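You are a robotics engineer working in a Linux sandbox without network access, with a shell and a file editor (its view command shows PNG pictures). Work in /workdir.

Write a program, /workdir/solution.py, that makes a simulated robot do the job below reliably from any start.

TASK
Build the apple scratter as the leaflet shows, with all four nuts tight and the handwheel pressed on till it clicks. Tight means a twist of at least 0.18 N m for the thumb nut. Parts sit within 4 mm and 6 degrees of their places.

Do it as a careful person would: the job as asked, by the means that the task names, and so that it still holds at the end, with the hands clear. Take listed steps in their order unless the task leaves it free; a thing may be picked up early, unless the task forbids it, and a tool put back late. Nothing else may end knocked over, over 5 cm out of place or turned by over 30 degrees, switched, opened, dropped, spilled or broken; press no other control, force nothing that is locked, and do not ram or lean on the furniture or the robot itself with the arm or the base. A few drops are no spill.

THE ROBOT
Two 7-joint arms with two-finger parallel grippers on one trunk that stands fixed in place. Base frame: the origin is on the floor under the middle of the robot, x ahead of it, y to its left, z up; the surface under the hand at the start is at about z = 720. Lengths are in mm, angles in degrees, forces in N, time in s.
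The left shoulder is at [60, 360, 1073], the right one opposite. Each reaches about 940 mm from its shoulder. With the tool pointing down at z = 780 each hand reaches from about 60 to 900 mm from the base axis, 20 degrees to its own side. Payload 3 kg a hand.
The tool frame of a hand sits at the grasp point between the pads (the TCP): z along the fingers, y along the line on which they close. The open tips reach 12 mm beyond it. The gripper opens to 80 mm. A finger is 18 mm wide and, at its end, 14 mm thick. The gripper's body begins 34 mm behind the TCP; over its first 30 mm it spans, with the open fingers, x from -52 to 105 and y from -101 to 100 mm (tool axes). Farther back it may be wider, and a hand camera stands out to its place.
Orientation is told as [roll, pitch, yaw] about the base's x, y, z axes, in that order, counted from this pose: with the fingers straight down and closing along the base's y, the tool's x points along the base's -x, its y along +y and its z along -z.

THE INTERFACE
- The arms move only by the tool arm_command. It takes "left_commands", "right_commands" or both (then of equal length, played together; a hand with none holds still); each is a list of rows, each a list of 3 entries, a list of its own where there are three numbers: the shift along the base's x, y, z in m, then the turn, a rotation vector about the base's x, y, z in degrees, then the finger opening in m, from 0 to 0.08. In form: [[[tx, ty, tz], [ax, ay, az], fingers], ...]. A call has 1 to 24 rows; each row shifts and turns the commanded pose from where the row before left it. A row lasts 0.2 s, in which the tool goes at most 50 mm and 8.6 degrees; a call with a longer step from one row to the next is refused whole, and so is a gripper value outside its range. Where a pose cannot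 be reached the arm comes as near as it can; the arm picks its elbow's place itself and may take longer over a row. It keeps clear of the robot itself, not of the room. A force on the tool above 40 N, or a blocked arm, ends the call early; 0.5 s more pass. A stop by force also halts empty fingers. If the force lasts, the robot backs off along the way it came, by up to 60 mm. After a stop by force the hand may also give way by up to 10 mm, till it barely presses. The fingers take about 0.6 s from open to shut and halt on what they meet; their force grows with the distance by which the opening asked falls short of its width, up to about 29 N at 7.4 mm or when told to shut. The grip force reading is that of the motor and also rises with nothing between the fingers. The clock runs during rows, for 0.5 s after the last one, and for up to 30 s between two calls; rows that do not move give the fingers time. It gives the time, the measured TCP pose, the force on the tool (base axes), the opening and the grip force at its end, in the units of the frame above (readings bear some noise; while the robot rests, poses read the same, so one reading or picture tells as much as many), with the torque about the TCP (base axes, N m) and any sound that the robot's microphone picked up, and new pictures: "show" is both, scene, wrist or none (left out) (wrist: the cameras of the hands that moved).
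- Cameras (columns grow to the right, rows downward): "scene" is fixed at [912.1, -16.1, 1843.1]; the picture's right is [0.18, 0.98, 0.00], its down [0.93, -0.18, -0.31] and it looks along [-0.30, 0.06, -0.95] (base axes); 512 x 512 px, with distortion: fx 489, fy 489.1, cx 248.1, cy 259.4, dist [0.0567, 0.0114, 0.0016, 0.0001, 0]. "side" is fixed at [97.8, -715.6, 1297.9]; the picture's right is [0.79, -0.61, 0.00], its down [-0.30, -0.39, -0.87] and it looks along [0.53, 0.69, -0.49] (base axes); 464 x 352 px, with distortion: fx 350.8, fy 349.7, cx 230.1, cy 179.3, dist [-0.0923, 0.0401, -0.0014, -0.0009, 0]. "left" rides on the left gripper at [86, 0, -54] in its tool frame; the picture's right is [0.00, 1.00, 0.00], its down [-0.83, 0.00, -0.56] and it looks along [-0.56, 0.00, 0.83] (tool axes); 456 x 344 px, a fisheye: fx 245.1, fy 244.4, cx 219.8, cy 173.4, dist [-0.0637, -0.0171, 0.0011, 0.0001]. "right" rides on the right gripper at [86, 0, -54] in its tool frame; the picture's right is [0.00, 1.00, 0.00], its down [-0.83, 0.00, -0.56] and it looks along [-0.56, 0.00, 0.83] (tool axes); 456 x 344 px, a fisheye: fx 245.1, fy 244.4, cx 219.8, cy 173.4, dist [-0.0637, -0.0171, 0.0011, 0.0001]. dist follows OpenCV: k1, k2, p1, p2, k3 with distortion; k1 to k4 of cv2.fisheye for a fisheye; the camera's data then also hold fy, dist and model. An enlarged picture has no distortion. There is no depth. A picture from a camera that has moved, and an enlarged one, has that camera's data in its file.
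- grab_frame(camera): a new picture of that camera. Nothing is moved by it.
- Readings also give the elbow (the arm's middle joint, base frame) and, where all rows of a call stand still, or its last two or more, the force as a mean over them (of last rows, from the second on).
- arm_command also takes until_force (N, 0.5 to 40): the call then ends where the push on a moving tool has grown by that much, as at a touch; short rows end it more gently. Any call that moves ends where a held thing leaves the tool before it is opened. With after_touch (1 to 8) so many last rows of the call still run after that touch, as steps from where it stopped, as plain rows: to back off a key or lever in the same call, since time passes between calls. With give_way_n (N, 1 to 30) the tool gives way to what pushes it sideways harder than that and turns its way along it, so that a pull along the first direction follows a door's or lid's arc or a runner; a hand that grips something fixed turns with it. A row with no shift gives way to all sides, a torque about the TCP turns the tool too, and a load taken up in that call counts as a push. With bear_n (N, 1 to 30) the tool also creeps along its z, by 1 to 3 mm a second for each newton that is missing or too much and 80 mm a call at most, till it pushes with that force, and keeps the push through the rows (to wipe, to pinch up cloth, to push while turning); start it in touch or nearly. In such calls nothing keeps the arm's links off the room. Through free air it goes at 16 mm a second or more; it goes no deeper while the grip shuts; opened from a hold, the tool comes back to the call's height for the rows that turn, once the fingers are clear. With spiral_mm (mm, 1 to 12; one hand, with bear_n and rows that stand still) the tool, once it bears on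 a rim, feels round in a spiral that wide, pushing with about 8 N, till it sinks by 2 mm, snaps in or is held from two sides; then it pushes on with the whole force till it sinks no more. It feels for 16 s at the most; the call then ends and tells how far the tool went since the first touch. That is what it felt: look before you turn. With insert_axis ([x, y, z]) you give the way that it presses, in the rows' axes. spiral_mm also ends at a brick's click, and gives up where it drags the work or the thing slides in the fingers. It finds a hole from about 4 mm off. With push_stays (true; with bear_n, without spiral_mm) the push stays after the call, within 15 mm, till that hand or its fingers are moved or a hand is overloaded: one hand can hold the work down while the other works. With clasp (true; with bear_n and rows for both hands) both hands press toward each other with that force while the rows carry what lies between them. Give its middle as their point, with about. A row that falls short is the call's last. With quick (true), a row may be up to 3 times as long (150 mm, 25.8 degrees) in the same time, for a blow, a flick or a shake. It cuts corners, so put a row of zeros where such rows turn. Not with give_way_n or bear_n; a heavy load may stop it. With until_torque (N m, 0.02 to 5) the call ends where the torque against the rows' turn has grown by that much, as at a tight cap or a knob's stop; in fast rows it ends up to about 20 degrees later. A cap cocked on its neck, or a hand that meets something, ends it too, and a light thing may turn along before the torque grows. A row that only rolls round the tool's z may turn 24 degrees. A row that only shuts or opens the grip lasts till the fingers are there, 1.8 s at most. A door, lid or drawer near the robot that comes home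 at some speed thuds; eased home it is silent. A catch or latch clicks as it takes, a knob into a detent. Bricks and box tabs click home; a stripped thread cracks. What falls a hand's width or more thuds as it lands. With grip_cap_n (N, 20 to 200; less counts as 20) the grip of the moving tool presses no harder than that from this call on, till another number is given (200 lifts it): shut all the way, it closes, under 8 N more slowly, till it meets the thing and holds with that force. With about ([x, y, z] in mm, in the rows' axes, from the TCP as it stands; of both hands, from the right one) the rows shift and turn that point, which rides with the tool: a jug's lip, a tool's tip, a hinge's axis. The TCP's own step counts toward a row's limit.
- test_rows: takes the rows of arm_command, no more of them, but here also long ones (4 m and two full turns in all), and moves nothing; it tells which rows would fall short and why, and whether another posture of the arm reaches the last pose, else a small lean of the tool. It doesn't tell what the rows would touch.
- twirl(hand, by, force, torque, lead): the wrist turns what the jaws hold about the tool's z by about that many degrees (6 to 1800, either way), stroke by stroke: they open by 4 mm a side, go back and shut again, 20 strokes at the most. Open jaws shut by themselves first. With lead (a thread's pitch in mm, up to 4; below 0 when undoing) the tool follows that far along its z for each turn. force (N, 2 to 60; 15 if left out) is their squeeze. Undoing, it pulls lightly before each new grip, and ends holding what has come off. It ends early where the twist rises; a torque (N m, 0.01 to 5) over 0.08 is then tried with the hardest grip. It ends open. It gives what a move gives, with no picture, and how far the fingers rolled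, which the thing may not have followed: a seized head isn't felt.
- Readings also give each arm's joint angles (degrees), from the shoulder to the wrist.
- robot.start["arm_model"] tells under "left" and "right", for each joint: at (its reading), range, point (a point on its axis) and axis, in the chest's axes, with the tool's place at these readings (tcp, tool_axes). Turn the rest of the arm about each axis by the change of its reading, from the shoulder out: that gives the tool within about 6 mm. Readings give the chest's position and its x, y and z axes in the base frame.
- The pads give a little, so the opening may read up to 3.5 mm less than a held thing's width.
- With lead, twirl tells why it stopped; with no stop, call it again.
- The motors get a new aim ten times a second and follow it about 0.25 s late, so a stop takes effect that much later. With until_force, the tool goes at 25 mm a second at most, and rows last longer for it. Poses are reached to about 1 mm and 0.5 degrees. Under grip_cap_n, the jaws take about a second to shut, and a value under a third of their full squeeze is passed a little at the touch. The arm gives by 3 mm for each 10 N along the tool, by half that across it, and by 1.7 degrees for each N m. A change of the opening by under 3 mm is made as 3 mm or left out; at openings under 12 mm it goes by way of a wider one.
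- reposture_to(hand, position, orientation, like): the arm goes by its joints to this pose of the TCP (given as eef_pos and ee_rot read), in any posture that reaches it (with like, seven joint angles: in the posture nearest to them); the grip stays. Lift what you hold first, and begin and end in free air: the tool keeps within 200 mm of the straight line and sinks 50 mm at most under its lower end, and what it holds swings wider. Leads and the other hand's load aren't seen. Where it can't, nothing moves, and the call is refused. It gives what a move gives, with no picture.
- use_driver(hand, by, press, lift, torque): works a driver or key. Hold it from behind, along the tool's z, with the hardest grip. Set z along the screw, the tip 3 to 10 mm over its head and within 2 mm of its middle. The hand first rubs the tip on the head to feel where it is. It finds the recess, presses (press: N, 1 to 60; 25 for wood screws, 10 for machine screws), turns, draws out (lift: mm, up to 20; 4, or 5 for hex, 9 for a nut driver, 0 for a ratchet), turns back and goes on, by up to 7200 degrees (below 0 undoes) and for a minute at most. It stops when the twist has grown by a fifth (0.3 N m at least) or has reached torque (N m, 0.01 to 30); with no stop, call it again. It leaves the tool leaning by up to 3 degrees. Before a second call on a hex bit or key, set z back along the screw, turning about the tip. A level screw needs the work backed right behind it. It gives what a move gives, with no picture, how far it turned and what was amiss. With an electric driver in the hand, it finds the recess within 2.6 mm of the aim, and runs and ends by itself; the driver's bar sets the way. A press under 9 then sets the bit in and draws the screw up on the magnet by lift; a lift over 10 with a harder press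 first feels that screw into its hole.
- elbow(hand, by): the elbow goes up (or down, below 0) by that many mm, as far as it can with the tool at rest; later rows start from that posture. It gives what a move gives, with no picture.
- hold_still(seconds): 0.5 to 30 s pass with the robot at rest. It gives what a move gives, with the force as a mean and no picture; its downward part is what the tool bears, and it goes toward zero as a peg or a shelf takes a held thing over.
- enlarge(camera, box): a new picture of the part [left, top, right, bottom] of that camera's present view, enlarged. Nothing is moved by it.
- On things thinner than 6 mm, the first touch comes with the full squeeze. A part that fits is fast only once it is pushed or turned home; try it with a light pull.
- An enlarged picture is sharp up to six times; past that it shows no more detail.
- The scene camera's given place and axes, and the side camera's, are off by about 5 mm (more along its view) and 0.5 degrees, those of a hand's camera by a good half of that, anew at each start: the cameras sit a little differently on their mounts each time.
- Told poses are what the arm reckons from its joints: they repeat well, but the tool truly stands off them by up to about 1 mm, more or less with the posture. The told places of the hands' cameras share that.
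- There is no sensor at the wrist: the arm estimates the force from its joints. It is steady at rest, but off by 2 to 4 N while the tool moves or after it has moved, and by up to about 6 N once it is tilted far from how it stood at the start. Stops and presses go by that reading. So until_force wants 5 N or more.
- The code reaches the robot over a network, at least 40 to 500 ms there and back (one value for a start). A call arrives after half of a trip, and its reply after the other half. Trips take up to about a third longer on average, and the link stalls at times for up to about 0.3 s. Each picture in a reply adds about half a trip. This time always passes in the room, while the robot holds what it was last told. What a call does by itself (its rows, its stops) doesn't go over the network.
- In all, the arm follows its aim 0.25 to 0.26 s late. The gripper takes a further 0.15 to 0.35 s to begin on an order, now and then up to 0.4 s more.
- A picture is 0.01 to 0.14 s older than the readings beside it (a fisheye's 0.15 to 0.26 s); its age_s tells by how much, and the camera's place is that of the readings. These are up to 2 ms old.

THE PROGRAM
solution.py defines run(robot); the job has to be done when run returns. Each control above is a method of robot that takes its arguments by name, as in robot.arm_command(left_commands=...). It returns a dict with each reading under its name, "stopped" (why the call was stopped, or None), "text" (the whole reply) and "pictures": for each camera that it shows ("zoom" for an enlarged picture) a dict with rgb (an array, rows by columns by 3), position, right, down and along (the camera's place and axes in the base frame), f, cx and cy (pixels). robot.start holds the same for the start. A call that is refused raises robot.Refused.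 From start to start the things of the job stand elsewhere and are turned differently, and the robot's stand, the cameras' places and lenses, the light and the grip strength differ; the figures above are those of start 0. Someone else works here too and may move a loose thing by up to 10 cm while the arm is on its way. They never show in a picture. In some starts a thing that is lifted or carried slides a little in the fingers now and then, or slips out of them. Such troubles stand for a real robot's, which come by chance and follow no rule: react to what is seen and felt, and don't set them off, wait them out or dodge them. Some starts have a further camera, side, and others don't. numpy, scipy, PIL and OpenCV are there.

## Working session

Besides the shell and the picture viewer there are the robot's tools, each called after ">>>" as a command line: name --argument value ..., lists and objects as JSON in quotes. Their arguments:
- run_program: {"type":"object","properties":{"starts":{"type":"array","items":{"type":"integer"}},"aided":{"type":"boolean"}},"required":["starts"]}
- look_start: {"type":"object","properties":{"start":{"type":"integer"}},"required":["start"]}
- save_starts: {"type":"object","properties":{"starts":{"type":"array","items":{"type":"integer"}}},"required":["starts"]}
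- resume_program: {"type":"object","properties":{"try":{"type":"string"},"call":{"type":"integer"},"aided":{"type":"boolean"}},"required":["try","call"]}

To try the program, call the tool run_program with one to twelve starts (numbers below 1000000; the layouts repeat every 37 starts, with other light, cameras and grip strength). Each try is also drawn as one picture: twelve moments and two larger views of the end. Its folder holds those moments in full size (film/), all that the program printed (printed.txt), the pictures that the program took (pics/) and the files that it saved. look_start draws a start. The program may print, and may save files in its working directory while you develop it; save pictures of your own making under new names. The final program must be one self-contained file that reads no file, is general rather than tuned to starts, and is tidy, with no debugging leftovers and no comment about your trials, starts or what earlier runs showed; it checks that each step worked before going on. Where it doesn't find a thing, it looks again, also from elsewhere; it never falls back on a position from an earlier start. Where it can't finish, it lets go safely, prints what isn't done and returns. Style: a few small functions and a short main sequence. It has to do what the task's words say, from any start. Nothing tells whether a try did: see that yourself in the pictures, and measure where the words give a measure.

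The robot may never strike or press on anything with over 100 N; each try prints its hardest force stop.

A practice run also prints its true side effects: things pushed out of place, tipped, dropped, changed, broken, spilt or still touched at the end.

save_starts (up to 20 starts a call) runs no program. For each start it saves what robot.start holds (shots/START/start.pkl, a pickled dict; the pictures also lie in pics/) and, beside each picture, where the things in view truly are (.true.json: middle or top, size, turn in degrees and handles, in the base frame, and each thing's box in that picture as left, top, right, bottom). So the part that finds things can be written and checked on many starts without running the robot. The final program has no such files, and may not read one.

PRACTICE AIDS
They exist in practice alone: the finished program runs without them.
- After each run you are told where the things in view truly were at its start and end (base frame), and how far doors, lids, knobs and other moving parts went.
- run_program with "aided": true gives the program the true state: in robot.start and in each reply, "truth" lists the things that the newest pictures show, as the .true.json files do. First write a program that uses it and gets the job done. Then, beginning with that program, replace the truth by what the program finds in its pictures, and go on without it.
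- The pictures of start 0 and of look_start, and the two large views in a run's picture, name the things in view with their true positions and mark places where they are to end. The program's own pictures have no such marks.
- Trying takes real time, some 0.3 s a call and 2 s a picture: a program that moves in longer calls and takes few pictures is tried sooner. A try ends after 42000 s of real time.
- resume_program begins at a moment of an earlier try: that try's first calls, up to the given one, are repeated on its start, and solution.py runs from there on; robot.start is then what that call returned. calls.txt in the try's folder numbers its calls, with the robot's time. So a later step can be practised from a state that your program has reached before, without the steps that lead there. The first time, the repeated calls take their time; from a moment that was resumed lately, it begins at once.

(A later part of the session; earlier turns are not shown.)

>>> run_program --starts '[148,149,150,151,152,153,154,155,156,157,158,159]'

```text
start 148: the program ran to its end; ended at 2724 s after 1191 calls; force stops 0; side effects: none; picture: runs/059_start148/film.png
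truly, at the start (base frame, mm): scratter base middle [624.0, 48.0, 801.0], turned -102.0 degrees; pulp dish middle [713.0, 444.0, 735.0], turned 170.0 degrees; oak cheek middle [566.0, 181.0, 770.0], turned -93.0 degrees; top rail middle [585.0, -92.0, 731.0], turned -94.0 degrees; bronze bush middle [439.0, 39.0, 733.0], turned -150.0 degrees; oak cheek middle [571.0, 238.0, 770.0], turned 90.0 degrees; top rail middle [508.0, -144.0, 731.0], turned -90.0 degrees; bronze bush middle [317.0, -88.0, 733.0], turned -82.0 degrees; breast board middle [550.0, 350.0, 768.0], turned 0.0 degrees; breast board middle [550.0, 310.0, 768.0], turned 0.0 degrees; studded drum middle [741.0, 259.0, 758.0], turned 180.0 degrees; green hopper middle [526.0, -296.0, 751.0], turned 30.0 degrees; thumb nut middle [640.0, -143.0, 731.0], turned 31.0 degrees; thumb nut middle [786.0, -3.0, 731.0], turned -24.0 degrees; thumb nut middle [790.0, -60.0, 731.0], turned -126.0 degrees; thumb nut middle [786.0, 98.0, 731.0], turned -17.0 degrees
truly, at the end (base frame, mm): scratter base middle [627.0, 48.0, 801.0], turned -104.0 degrees; pulp dish middle [628.0, 47.0, 750.0], turned 76.0 degrees; oak cheek middle [642.0, 105.0, 790.0], turned 76.0 degrees; top rail middle [642.0, 105.0, 851.0], turned 76.0 degrees; bronze bush middle [612.0, -11.0, 827.0], turned 76.0 degrees; oak cheek middle [612.0, -11.0, 790.0], turned -104.0 degrees; top rail middle [612.0, -11.0, 851.0], turned -104.0 degrees; bronze bush middle [643.0, 106.0, 827.0], turned -104.0 degrees; breast board middle [664.0, 39.0, 820.0], turned -105.0 degrees; breast board middle [591.0, 57.0, 820.0], turned -104.0 degrees; studded drum middle [623.0, 31.0, 833.0], turned 166.0 degrees; green hopper middle [628.0, 48.0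, 893.0], turned 76.0 degrees; thumb nut middle [690.0, -30.0, 881.0], turned 147.0 degrees; thumb nut middle [564.0, 125.0, 881.0], turned 86.0 degrees; thumb nut middle [535.0, 9.0, 881.0], turned 110.0 degrees; thumb nut middle [719.0, 86.0, 881.0], turned -60.0 degrees
Trouble: the left hand was stopped: stopped in row 5 (left hand): the held thing left the tool; the commanded pose is now the measured one
Trouble: the left hand was stopped: stopped in row 6 (left hand): the held thing left the tool; the commanded pose is now the measured one
Trouble: the left hand was stopped: stopped in row 13 (left hand): the held thing left the tool; the commanded pose is now the measured one
Trouble: the left hand was stopped: stopped in row 7 (left hand): the held thing left the tool; the commanded pose is now the measured one
The scratter is built.

start 149: the program ran to its end; ended at 2465 s after 1063 calls; force stops 0; side effects: none; picture: runs/059_start149/film.png
truly, at the start (base frame, mm): scratter base middle [550.0, 0.0, 801.0], turned -78.0 degrees; pulp dish middle [655.0, 433.0, 735.0], turned -121.0 degrees; oak cheek middle [555.0, 153.0, 770.0], turned -93.0 degrees; top rail middle [546.0, -150.0, 731.0], turned -90.0 degrees; bronze bush middle [355.0, -71.0, 733.0], turned -122.0 degrees; oak cheek middle [575.0, 206.0, 770.0], turned 92.0 degrees; top rail middle [628.0, -227.0, 731.0], turned -94.0 degrees; bronze bush middle [486.0, -286.0, 733.0], turned -120.0 degrees; breast board middle [550.0, 300.0, 768.0], turned 0.0 degrees; breast board middle [550.0, 260.0, 768.0], turned 0.0 degrees; studded drum middle [741.0, 209.0, 758.0], turned 180.0 degrees; green hopper middle [525.0, -425.0, 751.0], turned 89.0 degrees; thumb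 nut middle [721.0, -57.0, 731.0], turned -161.0 degrees; thumb nut middle [849.0, 239.0, 731.0], turned -64.0 degrees; thumb nut middle [589.0, -292.0, 731.0], turned -79.0 degrees; thumb nut middle [794.0, -47.0, 731.0], turned -93.0 degrees
truly, at the end (base frame, mm): scratter base middle [552.0, -1.0, 801.0], turned -80.0 degrees; pulp dish middle [553.0, -1.0, 750.0], turned 100.0 degrees; oak cheek middle [562.0, -60.0, 790.0], turned -80.0 degrees; top rail middle [542.0, 57.0, 851.0], turned 100.0 degrees; bronze bush middle [562.0, -61.0, 827.0], turned -81.0 degrees; oak cheek middle [543.0, 58.0, 790.0], turned 100.0 degrees; top rail middle [563.0, -60.0, 851.0], turned 100.0 degrees; bronze bush middle [542.0, 58.0, 827.0], turned -80.0 degrees; breast board middle [515.0, -8.0, 820.0], turned -81.0 degrees; breast board middle [589.0, 5.0, 820.0], turned -81.0 degrees; studded drum middle [555.0, -18.0, 833.0], turned 9.0 degrees; green hopper middle [552.0, -1.0, 893.0], turned 100.0 degrees; thumb nut middle [463.0, 44.0, 881.0], turned 118.0 degrees; thumb nut middle [484.0, -74.0, 881.0], turned 105.0 degrees; thumb nut middle [620.0, 72.0, 881.0], turned 54.0 degrees; thumb nut middle [641.0, -46.0, 881.0], turned -174.0 degrees
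The scratter is built.

start 150: the program ran to its end; ended at 2575 s after 1079 calls; force stops 0; side effects: none; picture: runs/059_start150/film.png
truly, at the start (base frame, mm): scratter base middle [517.0, 21.0, 801.0], turned -95.0 degrees; pulp dish middle [468.0, 455.0, 735.0], turned -83.0 degrees; oak cheek middle [559.0, 154.0, 770.0], turned -90.0 degrees; top rail middle [568.0, -203.0, 731.0], turned -64.0 degrees; bronze bush middle [492.0, -286.0, 733.0], turned -104.0 degrees; oak cheek middle [575.0, 200.0, 770.0], turned 88.0 degrees; top rail middle [370.0, -251.0, 731.0], turned 165.0 degrees; bronze bush middle [523.0, -108.0, 733.0], turned -20.0 degrees; breast board middle [550.0, 300.0, 768.0], turned 0.0 degrees; breast board middle [550.0, 260.0, 768.0], turned 0.0 degrees; studded drum middle [741.0, 209.0, 758.0], turned 180.0 degrees; green hopper middle [613.0, -434.0, 751.0], turned -12.0 degrees; thumb nut middle [718.0, -159.0, 731.0], turned 180.0 degrees; thumb nut middle [659.0, 289.0, 731.0], turned 56.0 degrees; thumb nut middle [736.0, 13.0, 731.0], turned -16.0 degrees; thumb nut middle [754.0, -71.0, 731.0], turned 29.0 degrees
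truly, at the end (base frame, mm): scratter base middle [516.0, 23.0, 801.0], turned -99.0 degrees; pulp dish middle [516.0, 24.0, 750.0], turned 82.0 degrees; oak cheek middle [526.0, 83.0, 790.0], turned 81.0 degrees; top rail middle [507.0, -35.0, 851.0], turned 82.0 degrees; bronze bush middle [526.0, 83.0, 827.0], turned 81.0 degrees; oak cheek middle [507.0, -35.0, 790.0], turned -99.0 degrees; top rail middle [526.0, 82.0, 851.0], turned -99.0 degrees; bronze bush middle [507.0, -35.0, 827.0], turned -99.0 degrees; breast board middle [478.0, 30.0, 820.0], turned -99.0 degrees; breast board middle [554.0, 18.0, 820.0], turned -99.0 degrees; studded drum middle [513.0, 8.0, 833.0], turned 171.0 degrees; green hopper middle [516.0, 24.0, 893.0], turned 81.0 degrees; thumb nut middle [586.0, -48.0, 881.0], turned -91.0 degrees; thumb nut middle [446.0, 95.0, 881.0], turned 22.0 degrees; thumb nut middle [428.0, -24.0, 881.0], turned -10.0 degrees; thumb nut middle [604.0, 71.0, 881.0], turned 147.0 degrees
Trouble: the fingers missed the bush
Trouble: the left hand was stopped: stopped in row 11 (left hand): the held thing left the tool; the commanded pose is now the measured one
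Trouble: the cheek has slid too far in the fingers
The scratter is built.

start 151: the program ran to its end; ended at 2341 s after 1035 calls; force stops 0; side effects: none; picture: runs/059_start151/film.png
truly, at the start (base frame, mm): scratter base middle [621.0, 11.0, 801.0], turned -92.0 degrees; pulp dish middle [541.0, 424.0, 735.0], turned -109.0 degrees; oak cheek middle [611.0, 141.0, 770.0], turned -90.0 degrees; top rail middle [711.0, -124.0, 731.0], turned -96.0 degrees; bronze bush middle [427.0, -306.0, 733.0], turned -82.0 degrees; oak cheek middle [611.0, 201.0, 770.0], turned 86.0 degrees; top rail middle [601.0, -179.0, 731.0], turned -88.0 degrees; bronze bush middle [445.0, 29.0, 733.0], turned 105.0 degrees; breast board middle [600.0, 300.0, 768.0], turned 0.0 degrees; breast board middle [600.0, 260.0, 768.0], turned 0.0 degrees; studded drum middle [791.0, 209.0, 758.0], turned 180.0 degrees; green hopper middle [611.0, -373.0, 751.0], turned -83.0 degrees; thumb nut middle [847.0, -44.0, 731.0], turned -20.0 degrees; thumb nut middle [829.0, 31.0, 731.0], turned -49.0 degrees; thumb nut middle [793.0, -70.0, 731.0], turned -105.0 degrees; thumb nut middle [607.0, -251.0, 731.0], turned 137.0 degrees
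truly, at the end (base frame, mm): scratter base middle [616.0, 15.0, 801.0], turned -95.0 degrees; pulp dish middle [616.0, 15.0, 750.0], turned 86.0 degrees; oak cheek middle [622.0, 75.0, 790.0], turned 85.0 degrees; top rail middle [611.0, -44.0, 851.0], turned 85.0 degrees; bronze bush middle [611.0, -45.0, 827.0], turned -95.0 degrees; oak cheek middle [611.0, -44.0, 790.0], turned -95.0 degrees; top rail middle [622.0, 74.0, 851.0], turned -95.0 degrees; bronze bush middle [622.0, 76.0, 827.0], turned 85.0 degrees; breast board middle [579.0, 19.0, 820.0], turned -95.0 degrees; breast board middle [654.0, 13.0, 820.0], turned -95.0 degrees; studded drum middle [615.0, -2.0, 833.0], turned 175.0 degrees; green hopper middle [617.0, 15.0, 893.0], turned -95.0 degrees; thumb nut middle [532.0, -39.0, 881.0], turned 144.0 degrees; thumb nut middle [701.0, 68.0, 881.0], turned 143.0 degrees; thumb nut middle [541.0, 81.0, 881.0], turned -177.0 degrees; thumb nut middle [691.0, -51.0, 881.0], turned -126.0 degrees
The scratter is built.

start 152: the program ran to its end; ended at 2773 s after 1171 calls; force stops 0; side effects: none; picture: runs/059_start152/film.png
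truly, at the start (base frame, mm): scratter base middle [632.0, 49.0, 801.0], turned -92.0 degrees; pulp dish middle [502.0, 472.0, 735.0], turned 122.0 degrees; oak cheek middle [538.0, 188.0, 770.0], turned -93.0 degrees; top rail middle [624.0, -121.0, 731.0], turned -60.0 degrees; bronze bush middle [784.0, -352.0, 733.0], turned 145.0 degrees; oak cheek middle [573.0, 251.0, 770.0], turned 81.0 degrees; top rail middle [376.0, 60.0, 731.0], turned -48.0 degrees; bronze bush middle [482.0, -308.0, 733.0], turned 69.0 degrees; breast board middle [600.0, 350.0, 768.0], turned 0.0 degrees; breast board middle [600.0, 310.0, 768.0], turned 0.0 degrees; studded drum middle [791.0, 259.0, 758.0], turned 180.0 degrees; green hopper middle [654.0, -301.0, 751.0], turned -2.0 degrees; thumb nut middle [833.0, -97.0, 731.0], turned -113.0 degrees; thumb nut middle [707.0, 259.0, 731.0], turned 69.0 degrees; thumb nut middle [826.0, -9.0, 731.0], turned -155.0 degrees; thumb nut middle [792.0, 66.0, 731.0], turned 15.0 degrees
truly, at the end (base frame, mm): scratter base middle [624.0, 44.0, 801.0], turned -96.0 degrees; pulp dish middle [625.0, 43.0, 750.0], turned -96.0 degrees; oak cheek middle [631.0, 103.0, 790.0], turned 84.0 degrees; top rail middle [618.0, -16.0, 851.0], turned -96.0 degrees; bronze bush middle [618.0, -16.0, 827.0], turned -97.0 degrees; oak cheek middle [618.0, -16.0, 790.0], turned -96.0 degrees; top rail middle [631.0, 103.0, 851.0], turned 83.0 degrees; bronze bush middle [632.0, 103.0, 827.0], turned 84.0 degrees; breast board middle [587.0, 46.0, 820.0], turned -97.0 degrees; breast board middle [662.0, 39.0, 820.0], turned -97.0 degrees; studded drum middle [623.0, 27.0, 833.0], turned 173.0 degrees; green hopper middle [625.0, 43.0, 893.0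], turned 84.0 degrees; thumb nut middle [551.0, 112.0, 881.0], turned 85.0 degrees; thumb nut middle [710.0, 95.0, 881.0], turned -77.0 degrees; thumb nut middle [697.0, -24.0, 881.0], turned 119.0 degrees; thumb nut middle [538.0, -7.0, 881.0], turned 66.0 degrees
Trouble: the left hand was stopped: stopped in row 12 (left hand): the held thing left the tool; the commanded pose is now the measured one
Trouble: the nut could not be twisted: the force on the tool changed by as much as was asked; the commanded pose is now the measured one
Trouble: the scratter is not where it was
The scratter is built.

start 153: the program ran to its end; ended at 2884 s after 1141 calls; force stops 0; side effects: none; picture: runs/059_start153/film.png
truly, at the start (base frame, mm): scratter base middle [616.0, 113.0, 801.0], turned -99.0 degrees; pulp dish middle [587.0, 561.0, 735.0], turned 24.0 degrees; oak cheek middle [632.0, 247.0, 770.0], turned -83.0 degrees; top rail middle [415.0, -243.0, 731.0], turned 53.0 degrees; bronze bush middle [454.0, 55.0, 733.0], turned 47.0 degrees; oak cheek middle [618.0, 306.0, 770.0], turned 85.0 degrees; top rail middle [576.0, -106.0, 731.0], turned -79.0 degrees; bronze bush middle [787.0, 7.0, 733.0], turned 14.0 degrees; breast board middle [600.0, 400.0, 768.0], turned 0.0 degrees; breast board middle [600.0, 360.0, 768.0], turned 0.0 degrees; studded drum middle [791.0, 309.0, 758.0], turned 180.0 degrees; green hopper middle [624.0, -274.0, 751.0], turned -7.0 degrees; thumb nut middle [760.0, -65.0, 731.0], turned -65.0 degrees; thumb nut middle [848.0, 174.0, 731.0], turned -126.0 degrees; thumb nut middle [617.0, -42.0, 731.0], turned 49.0 degrees; thumb nut middle [865.0, -53.0, 731.0], turned 63.0 degrees
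truly, at the end (base frame, mm): scratter base middle [613.0, 115.0, 801.0], turned -102.0 degrees; pulp dish middle [614.0, 115.0, 750.0], turned -101.0 degrees; oak cheek middle [625.0, 174.0, 790.0], turned 78.0 degrees; top rail middle [625.0, 174.0, 851.0], turned 78.0 degrees; bronze bush middle [600.0, 56.0, 827.0], turned 78.0 degrees; oak cheek middle [600.0, 57.0, 790.0], turned -102.0 degrees; top rail middle [601.0, 57.0, 851.0], turned -102.0 degrees; bronze bush middle [626.0, 175.0, 827.0], turned -102.0 degrees; breast board middle [576.0, 122.0, 820.0], turned -102.0 degrees; breast board middle [650.0, 108.0, 820.0], turned -102.0 degrees; studded drum middle [609.0, 98.0, 833.0], turned 168.0 degrees; green hopper middle [614.0, 115.0, 893.0], turned 78.0 degrees; thumb nut middle [679.0, 40.0, 881.0], turned -12.0 degrees; thumb nut middle [547.0, 190.0, 881.0], turned 44.0 degrees; thumb nut middle [523.0, 73.0, 881.0], turned -39.0 degrees; thumb nut middle [704.0, 158.0, 881.0], turned 77.0 degrees
Trouble: the left hand was stopped: stopped in row 10 (left hand): the held thing left the tool; the commanded pose is now the measured one
Trouble: the right hand was stopped: stopped in row 9 (right hand): the held thing left the tool; the commanded pose is now the measured one
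The scratter is built.

start 154: the program ran to its end; ended at 3064 s after 1292 calls; force stops 0; side effects: none; picture: runs/059_start154/film.png
truly, at the start (base frame, mm): scratter base middle [590.0, -46.0, 801.0], turned -87.0 degrees; pulp dish middle [645.0, 421.0, 735.0], turned 141.0 degrees; oak cheek middle [513.0, 86.0, 770.0], turned -89.0 degrees; top rail middle [550.0, -205.0, 731.0], turned -87.0 degrees; bronze bush middle [428.0, -317.0, 733.0], turned -20.0 degrees; oak cheek middle [571.0, 167.0, 770.0], turned 89.0 degrees; top rail middle [791.0, -59.0, 731.0], turned -2.0 degrees; bronze bush middle [444.0, -453.0, 733.0], turned -46.0 degrees; breast board middle [550.0, 250.0, 768.0], turned 0.0 degrees; breast board middle [550.0, 210.0, 768.0], turned 0.0 degrees; studded drum middle [741.0, 159.0, 758.0], turned 180.0 degrees; green hopper middle [585.0, -378.0, 751.0], turned 5.0 degrees; thumb nut middle [807.0, 151.0, 731.0], turned 71.0 degrees; thumb nut middle [642.0, 89.0, 731.0], turned 79.0 degrees; thumb nut middle [770.0, -203.0, 731.0], turned 102.0 degrees; thumb nut middle [399.0, -63.0, 731.0], turned -39.0 degrees
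truly, at the end (base frame, mm): scratter base middle [590.0, -45.0, 801.0], turned -88.0 degrees; pulp dish middle [591.0, -46.0, 750.0], turned 92.0 degrees; oak cheek middle [593.0, -106.0, 790.0], turned -88.0 degrees; top rail middle [589.0, 14.0, 851.0], turned 92.0 degrees; bronze bush middle [589.0, 14.0, 827.0], turned 92.0 degrees; oak cheek middle [589.0, 14.0, 790.0], turned 92.0 degrees; top rail middle [593.0, -105.0, 851.0], turned -88.0 degrees; bronze bush middle [593.0, -106.0, 827.0], turned -88.0 degrees; breast board middle [553.0, -48.0, 820.0], turned -88.0 degrees; breast board middle [629.0, -45.0, 820.0], turned 92.0 degrees; studded drum middle [591.0, -63.0, 833.0], turned -178.0 degrees; green hopper middle [591.0, -46.0, 893.0], turned 92.0 degrees; thumb nut middle [668.0, 18.0, 881.0], turned -70.0 degrees; thumb nut middle [672.0, -102.0, 881.0], turned 163.0 degrees; thumb nut middle [508.0, 12.0, 881.0], turned -12.0 degrees; thumb nut middle [513.0, -108.0, 881.0], turned 5.0 degrees
Trouble: the right hand was stopped: stopped in row 8 (right hand): the held thing left the tool; the commanded pose is now the measured one
Trouble: the nut has turned in the fingers
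Trouble: the nut has turned in the fingers
Trouble: the right hand was stopped: stopped in row 4 (right hand): the held thing left the tool; the commanded pose is now the measured one
The scratter is built.

start 155: the program ran to its end; ended at 2699 s after 1038 calls; force stops 0; side effects: none; picture: runs/059_start155/film.png
truly, at the start (base frame, mm): scratter base middle [629.0, 19.0, 801.0], turned -87.0 degrees; pulp dish middle [753.0, 399.0, 735.0], turned 126.0 degrees; oak cheek middle [613.0, 153.0, 770.0], turned -88.0 degrees; top rail middle [439.0, 35.0, 731.0], turned 170.0 degrees; bronze bush middle [463.0, -246.0, 733.0], turned -6.0 degrees; oak cheek middle [638.0, 202.0, 770.0], turned 91.0 degrees; top rail middle [579.0, -193.0, 731.0], turned -6.0 degrees; bronze bush middle [819.0, -34.0, 733.0], turned 168.0 degrees; breast board middle [600.0, 300.0, 768.0], turned 0.0 degrees; breast board middle [600.0, 260.0, 768.0], turned 0.0 degrees; studded drum middle [791.0, 209.0, 758.0], turned 180.0 degrees; green hopper middle [654.0, -443.0, 751.0], turned -170.0 degrees; thumb nut middle [796.0, 40.0, 731.0], turned -12.0 degrees; thumb nut middle [794.0, -91.0, 731.0], turned 17.0 degrees; thumb nut middle [520.0, -126.0, 731.0], turned 99.0 degrees; thumb nut middle [523.0, -352.0, 731.0], turned 161.0 degrees
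truly, at the end (base frame, mm): scratter base middle [624.0, 20.0, 801.0], turned -89.0 degrees; pulp dish middle [625.0, 20.0, 750.0], turned 91.0 degrees; oak cheek middle [625.0, 80.0, 790.0], turned 91.0 degrees; top rail middle [625.0, 81.0, 851.0], turned 91.0 degrees; bronze bush middle [625.0, -39.0, 827.0], turned -90.0 degrees; oak cheek middle [624.0, -39.0, 790.0], turned -90.0 degrees; top rail middle [625.0, -39.0, 851.0], turned -89.0 degrees; bronze bush middle [625.0, 81.0, 827.0], turned 90.0 degrees; breast board middle [587.0, 20.0, 820.0], turned -90.0 degrees; breast board middle [663.0, 20.0, 820.0], turned -90.0 degrees; studded drum middle [625.0, 4.0, 833.0], turned 0.0 degrees; green hopper middle [625.0, 21.0, 893.0], turned -89.0 degrees; thumb nut middle [705.0, -39.0, 881.0], turned -21.0 degrees; thumb nut middle [544.0, 80.0, 881.0], turned 109.0 degrees; thumb nut middle [545.0, -40.0, 881.0], turned 154.0 degrees; thumb nut middle [704.0, 81.0, 881.0], turned -48.0 degrees
Trouble: the right hand was stopped: stopped in row 5 (right hand): the held thing left the tool; the commanded pose is now the measured one
The scratter is built.

start 156: the program ran to its end; ended at 5203 s after 2007 calls; force stops 8, the hardest at 40 N; side effects: none; picture: runs/059_start156/film.png
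truly, at the start (base frame, mm): scratter base middle [592.0, -75.0, 801.0], turned -92.0 degrees; pulp dish middle [610.0, 366.0, 735.0], turned -150.0 degrees; oak cheek middle [578.0, 65.0, 770.0], turned -79.0 degrees; top rail middle [357.0, -73.0, 731.0], turned 2.0 degrees; bronze bush middle [717.0, -261.0, 733.0], turned 11.0 degrees; oak cheek middle [589.0, 163.0, 770.0], turned 95.0 degrees; top rail middle [591.0, -257.0, 731.0], turned -90.0 degrees; bronze bush middle [310.0, -294.0, 733.0], turned 19.0 degrees; breast board middle [550.0, 250.0, 768.0], turned 0.0 degrees; breast board middle [550.0, 210.0, 768.0], turned 0.0 degrees; studded drum middle [741.0, 159.0, 758.0], turned 180.0 degrees; green hopper middle [635.0, -419.0, 751.0], turned 150.0 degrees; thumb nut middle [709.0, -206.0, 731.0], turned 135.0 degrees; thumb nut middle [755.0, -93.0, 731.0], turned -15.0 degrees; thumb nut middle [626.0, -211.0, 731.0], turned -9.0 degrees; thumb nut middle [781.0, -251.0, 731.0], turned 54.0 degrees
truly, at the end (base frame, mm): 
Trouble: the nut is not where it was
Trouble: the hand does not get at the nut
Trouble: the hand does not get at the nut
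Trouble: the hand does not get at the nut
Trouble: the hand does not get at the nut
Trouble: the hand does not get at the nut
Trouble: the hand does not get at the nut
Trouble: the hand does not get at the nut
Trouble: the hand does not get at the nut
Trouble: the hand does not get at the nut
Trouble: the nut has turned in the fingers
Trouble: the hand does not get at the nut
Trouble: the right hand was stopped: stopped in row 8 (right hand): the held thing left the tool; the commanded pose is now the measured one
Trouble: the hand does not get at the nut
Trouble: the hand does not get at the nut
Trouble: the hand does not get at the nut
Trouble: the hand does not get at the nut
Trouble: the hand does not get at the nut
Trouble: the right hand was stopped: stopped in row 8 (right hand): the force on the tool passed its limit at 40 N (the readings are from after the stop); the commanded pose is now the measured one
Trouble: the nut is not where it was
Trouble: the hand does not get at the nut
Trouble: the hand does not get at the nut
Trouble: the nut is not where it was
Trouble: the hand does not get at the nut
Trouble: the hand does not get at the nut
Trouble: the hand does not get at the nut
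Trouble: the hand does not get at the nut
Trouble: the hand does not get at the nut
Trouble: the hand does not get at the nut
Not done: board, board, drum, rail, rail, hopper, nut, nut, nut, nut, wheel

start 157: the program ran to its end; ended at 2103 s after 937 calls; force stops 0; side effects: none; picture: runs/059_start157/film.png
truly, at the start (base frame, mm): scratter base middle [577.0, 115.0, 801.0], turned -91.0 degrees; pulp dish middle [383.0, 473.0, 735.0], turned 180.0 degrees; oak cheek middle [593.0, 242.0, 770.0], turned -94.0 degrees; top rail middle [687.0, -31.0, 731.0], turned -105.0 degrees; bronze bush middle [406.0, 187.0, 733.0], turned -85.0 degrees; oak cheek middle [571.0, 294.0, 770.0], turned 94.0 degrees; top rail middle [469.0, -189.0, 731.0], turned -163.0 degrees; bronze bush middle [626.0, -175.0, 733.0], turned -129.0 degrees; breast board middle [550.0, 400.0, 768.0], turned 0.0 degrees; breast board middle [550.0, 360.0, 768.0], turned 0.0 degrees; studded drum middle [741.0, 309.0, 758.0], turned 180.0 degrees; green hopper middle [659.0, -365.0, 751.0], turned 89.0 degrees; thumb nut middle [720.0, -123.0, 731.0], turned 144.0 degrees; thumb nut middle [804.0, 174.0, 731.0], turned -118.0 degrees; thumb nut middle [543.0, -95.0, 731.0], turned 131.0 degrees; thumb nut middle [555.0, -23.0, 731.0], turned 75.0 degrees
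truly, at the end (base frame, mm): scratter base middle [578.0, 114.0, 801.0], turned -91.0 degrees; pulp dish middle [579.0, 113.0, 750.0], turned 89.0 degrees; oak cheek middle [580.0, 174.0, 790.0], turned 89.0 degrees; top rail middle [577.0, 55.0, 851.0], turned 89.0 degrees; bronze bush middle [580.0, 174.0, 827.0], turned -91.0 degrees; oak cheek middle [577.0, 54.0, 790.0], turned -91.0 degrees; top rail middle [580.0, 174.0, 851.0], turned -91.0 degrees; bronze bush middle [577.0, 54.0, 827.0], turned -91.0 degrees; breast board middle [540.0, 115.0, 820.0], turned -92.0 degrees; breast board middle [617.0, 113.0, 820.0], turned -92.0 degrees; studded drum middle [578.0, 97.0, 833.0], turned 179.0 degrees; green hopper middle [579.0, 115.0, 893.0], turned 89.0 degrees; thumb nut middle [497.0, 56.0, 881.0], turned 110.0 degrees; thumb nut middle [657.0, 53.0, 881.0], turned 53.0 degrees; thumb nut middle [660.0, 172.0, 881.0], turned 18.0 degrees; thumb nut middle [500.0, 176.0, 881.0], turned -132.0 degrees
The scratter is built.

start 158: the program ran to its end; ended at 2802 s after 1183 calls; force stops 1, the hardest at 40 N; side effects: none; picture: runs/059_start158/film.png
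truly, at the start (base frame, mm): scratter base middle [561.0, -35.0, 801.0], turned -89.0 degrees; pulp dish middle [454.0, 409.0, 735.0], turned 27.0 degrees; oak cheek middle [594.0, 83.0, 770.0], turned -87.0 degrees; top rail middle [397.0, 31.0, 731.0], turned 167.0 degrees; bronze bush middle [485.0, -163.0, 733.0], turned 136.0 degrees; oak cheek middle [593.0, 157.0, 770.0], turned 85.0 degrees; top rail middle [629.0, -171.0, 731.0], turned -77.0 degrees; bronze bush middle [401.0, -269.0, 733.0], turned -94.0 degrees; breast board middle [550.0, 250.0, 768.0], turned 0.0 degrees; breast board middle [550.0, 210.0, 768.0], turned 0.0 degrees; studded drum middle [741.0, 159.0, 758.0], turned 180.0 degrees; green hopper middle [596.0, -384.0, 751.0], turned 21.0 degrees; thumb nut middle [759.0, -239.0, 731.0], turned -68.0 degrees; thumb nut middle [728.0, -21.0, 731.0], turned -148.0 degrees; thumb nut middle [714.0, -96.0, 731.0], turned -121.0 degrees; thumb nut middle [800.0, -25.0, 731.0], turned 113.0 degrees
truly, at the end (base frame, mm): scratter base middle [556.0, -33.0, 801.0], turned -91.0 degrees; pulp dish middle [556.0, -32.0, 750.0], turned -91.0 degrees; oak cheek middle [557.0, 27.0, 790.0], turned 89.0 degrees; top rail middle [558.0, 27.0, 851.0], turned 89.0 degrees; bronze bush middle [555.0, -92.0, 827.0], turned -91.0 degrees; oak cheek middle [555.0, -92.0, 790.0], turned -91.0 degrees; top rail middle [555.0, -92.0, 851.0], turned 89.0 degrees; bronze bush middle [557.0, 27.0, 827.0], turned -91.0 degrees; breast board middle [518.0, -32.0, 820.0], turned -91.0 degrees; breast board middle [594.0, -33.0, 820.0], turned 89.0 degrees; studded drum middle [555.0, -49.0, 833.0], turned 179.0 degrees; green hopper middle [557.0, -32.0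, 893.0], turned 89.0 degrees; thumb nut middle [635.0, -95.0, 881.0], turned 16.0 degrees; thumb nut middle [477.0, 28.0, 881.0], turned -54.0 degrees; thumb nut middle [637.0, 25.0, 881.0], turned 82.0 degrees; thumb nut middle [475.0, -92.0, 881.0], turned 149.0 degrees
Trouble: the right hand was stopped: stopped in row 6 (right hand): the held thing left the tool; the commanded pose is now the measured one
Trouble: the right hand was stopped: stopped in row 23 (right hand): the held thing left the tool; the commanded pose is now the measured one
The scratter is built.

start 159: the program ran to its end; ended at 2685 s after 1126 calls; force stops 0; side effects: none; picture: runs/059_start159/film.png
truly, at the start (base frame, mm): scratter base middle [512.0, 4.0, 801.0], turned 77.0 degrees; pulp dish middle [549.0, 411.0, 735.0], turned 20.0 degrees; oak cheek middle [605.0, 147.0, 770.0], turned -93.0 degrees; top rail middle [615.0, -137.0, 731.0], turned -92.0 degrees; bronze bush middle [456.0, -371.0, 733.0], turned 160.0 degrees; oak cheek middle [598.0, 211.0, 770.0], turned 83.0 degrees; top rail middle [685.0, -201.0, 731.0], turned -78.0 degrees; bronze bush middle [380.0, -215.0, 733.0], turned 21.0 degrees; breast board middle [600.0, 300.0, 768.0], turned 0.0 degrees; breast board middle [600.0, 260.0, 768.0], turned 0.0 degrees; studded drum middle [791.0, 209.0, 758.0], turned 180.0 degrees; green hopper middle [623.0, -370.0, 751.0], turned 18.0 degrees; thumb nut middle [719.0, 20.0, 731.0], turned 146.0 degrees; thumb nut middle [771.0, -11.0, 731.0], turned 3.0 degrees; thumb nut middle [753.0, -101.0, 731.0], turned -144.0 degrees; thumb nut middle [810.0, -121.0, 731.0], turned 122.0 degrees
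truly, at the end (base frame, mm): scratter base middle [511.0, 3.0, 801.0], turned 76.0 degrees; pulp dish middle [511.0, 2.0, 750.0], turned -104.0 degrees; oak cheek middle [497.0, -55.0, 790.0], turned -104.0 degrees; top rail middle [527.0, 62.0, 851.0], turned 76.0 degrees; bronze bush middle [527.0, 61.0, 827.0], turned 76.0 degrees; oak cheek middle [527.0, 61.0, 790.0], turned 76.0 degrees; top rail middle [497.0, -54.0, 851.0], turned 76.0 degrees; bronze bush middle [497.0, -56.0, 827.0], turned 76.0 degrees; breast board middle [475.0, 12.0, 820.0], turned -105.0 degrees; breast board middle [549.0, -6.0, 820.0], turned -105.0 degrees; studded drum middle [517.0, 20.0, 833.0], turned 166.0 degrees; green hopper middle [512.0, 3.0, 893.0], turned 75.0 degrees; thumb nut middle [419.0, -35.0, 881.0], turned 129.0 degrees; thumb nut middle [448.0, 81.0, 881.0], turned -100.0 degrees; thumb nut middle [603.0, 42.0, 881.0], turned -60.0 degrees; thumb nut middle [574.0, -75.0, 881.0], turned -179.0 degrees
Trouble: the left hand was stopped: stopped in row 13 (left hand): the held thing left the tool; the commanded pose is now the measured one
Trouble: the right hand was stopped: stopped in row 6 (right hand): the held thing left the tool; the commanded pose is now the measured one
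The scratter is built.
```

```bash
cd /workdir; ls runs/059_start156 runs/059_start156/film; python3 -c "
import cv2,glob,numpy as np
ims=[]
for n in range(148,160):
    im=cv2.imread(sorted(glob.glob(f'runs/059_start{n}/film/11_*.png'))[0])[40:330,170:470]
    im=cv2.resize(im,None,fx=1.2,fy=1.2,interpolation=cv2.INTER_CUBIC); cv2.putText(im,str(n),(4,18),0,.6,(0,0,255),2); ims.append(im)
cv2.imwrite('/tmp/v.png',np.vstack([np.hstack(ims[i:i+4]) for i in (0,4,8)]))"
```

```text
runs/059_start156:
calls.txt
film
film.png
pics
printed.txt
solution.py

runs/059_start156/film:
00_0s.png
01_74s.png
02_202s.png
03_416s.png
04_879s.png
05_1272s.png
06_1768s.png
07_2455s.png
08_3350s.png
09_3918s.png
10_4577s.png
11_5203s.png
```

View /tmp/v.png

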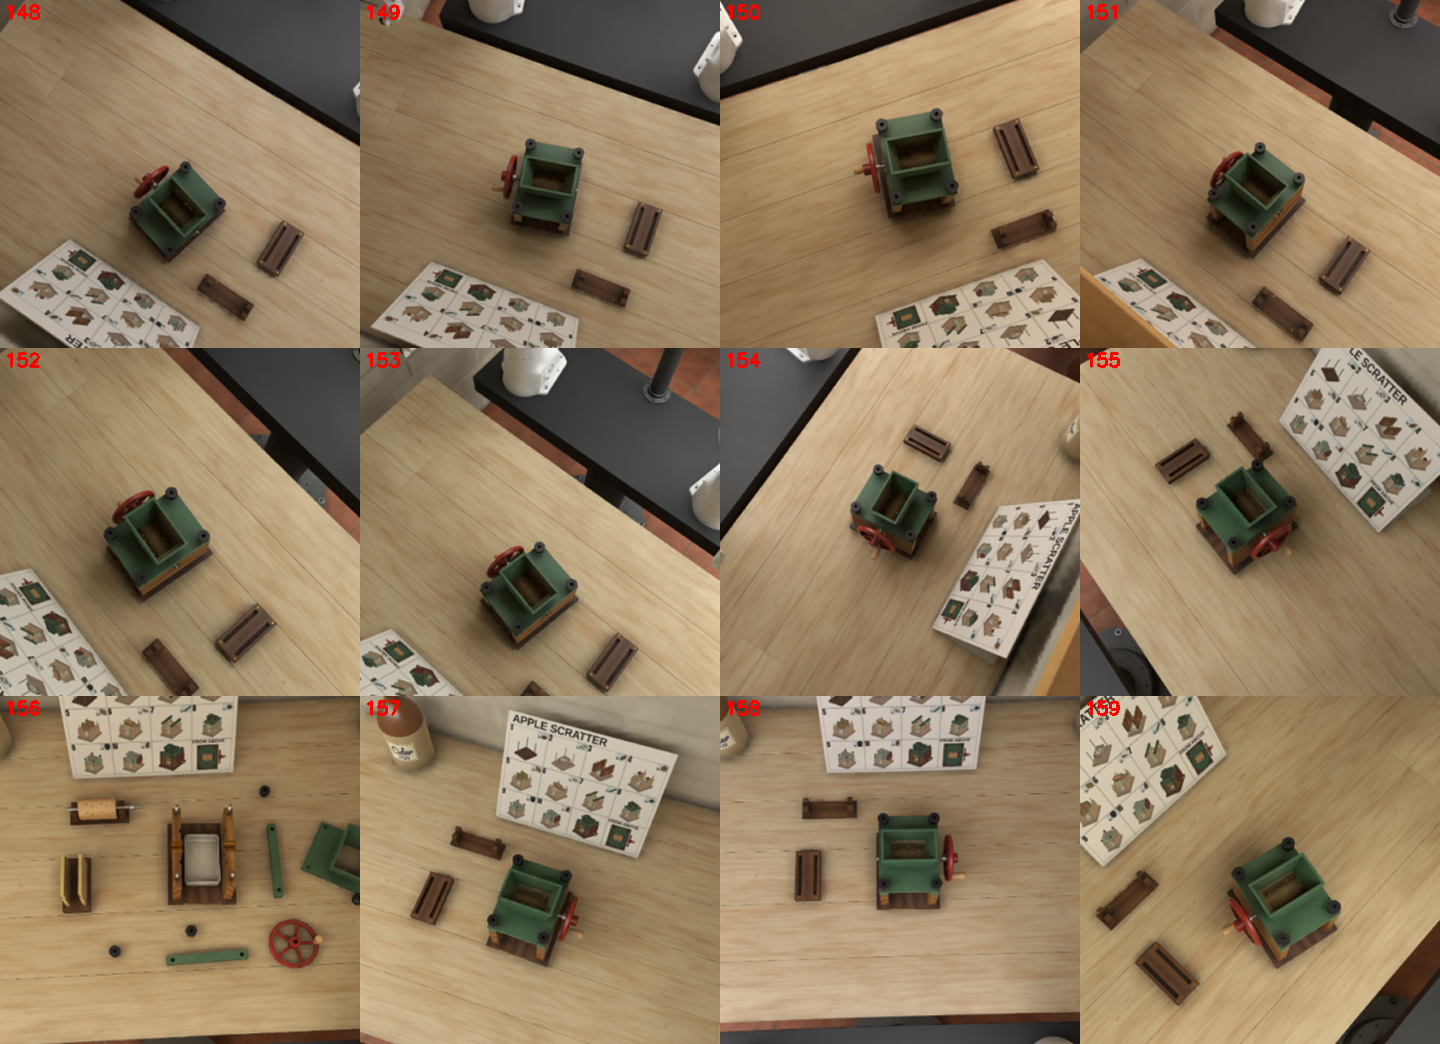

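View /workdir/runs/059_start156/film.png

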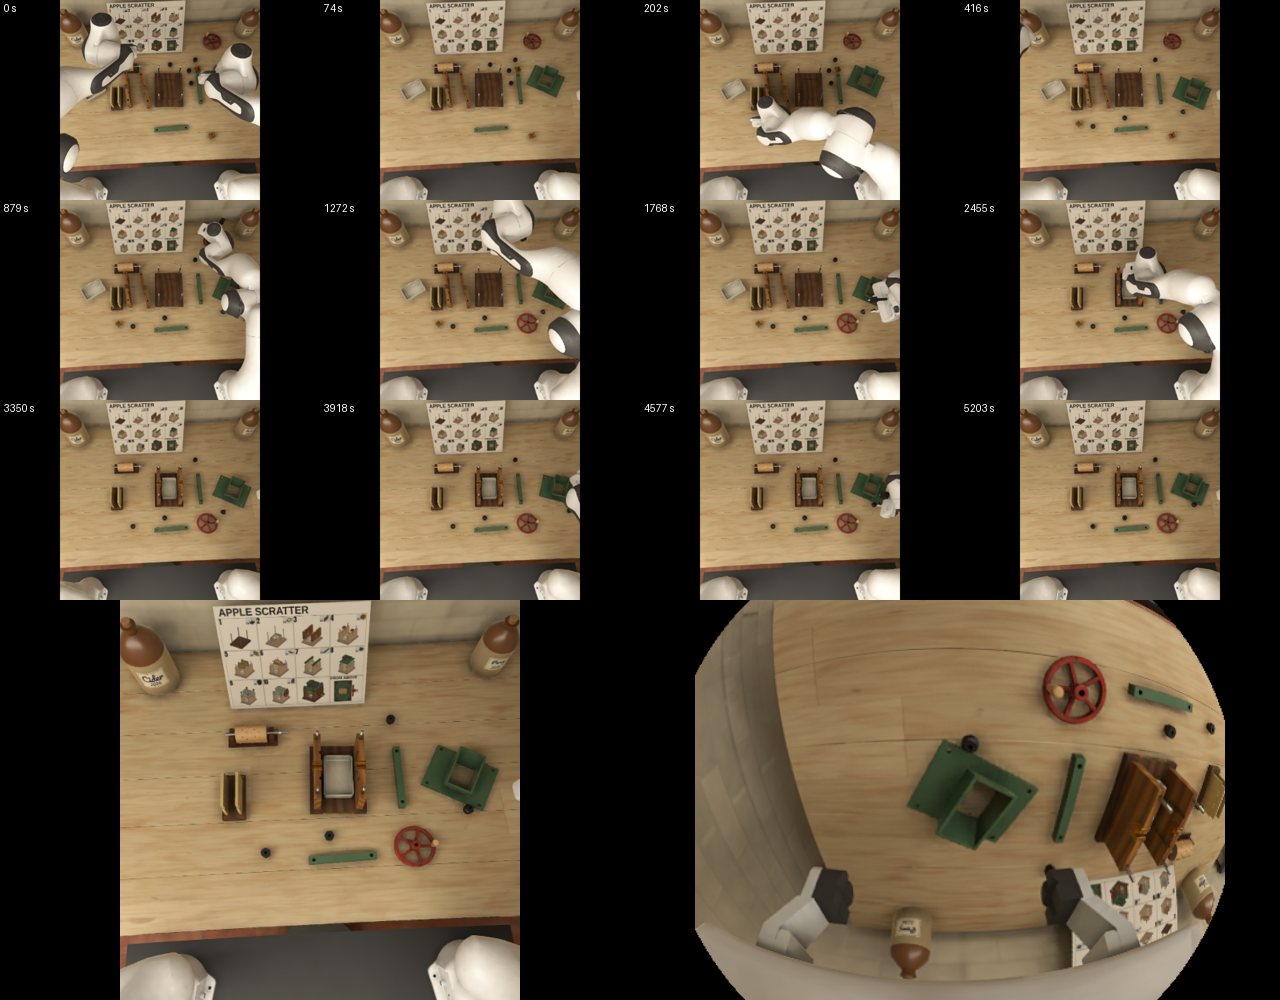

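```bash
cd /workdir; cmp solution.py /tmp/solution_v11.py && echo same; wc -l solution.py; ls runs | tail -15; cat runs/059_start156/printed.txt | head -80
```

```text
same
2161 solution.py
056_start137
057_start137
058_start137
059_start148
059_start149
059_start150
059_start151
059_start152
059_start153
059_start154
059_start155
059_start156
059_start157
059_start158
059_start159
Trouble: the nut is not where it was
Trouble: the hand does not get at the nut
Trouble: the hand does not get at the nut
Trouble: the hand does not get at the nut
Trouble: the hand does not get at the nut
Trouble: the hand does not get at the nut
Trouble: the hand does not get at the nut
Trouble: the hand does not get at the nut
Trouble: the hand does not get at the nut
Trouble: the hand does not get at the nut
Trouble: the nut has turned in the fingers
Trouble: the hand does not get at the nut
Trouble: the right hand was stopped: stopped in row 8 (right hand): the held thing left the tool; the commanded pose is now the measured one
Trouble: the hand does not get at the nut
Trouble: the hand does not get at the nut
Trouble: the hand does not get at the nut
Trouble: the hand does not get at the nut
Trouble: the hand does not get at the nut
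Trouble: the right hand was stopped: stopped in row 8 (right hand): the force on the tool passed its limit at 40 N (the readings are from after the stop); the commanded pose is now the measured one
Trouble: the nut is not where it was
Trouble: the hand does not get at the nut
Trouble: the hand does not get at the nut
Trouble: the nut is not where it was
Trouble: the hand does not get at the nut
Trouble: the hand does not get at the nut
Trouble: the hand does not get at the nut
Trouble: the hand does not get at the nut
Trouble: the hand does not get at the nut
Trouble: the hand does not get at the nut
Not done: board, board, drum, rail, rail, hopper, nut, nut, nut, nut, wheel
```

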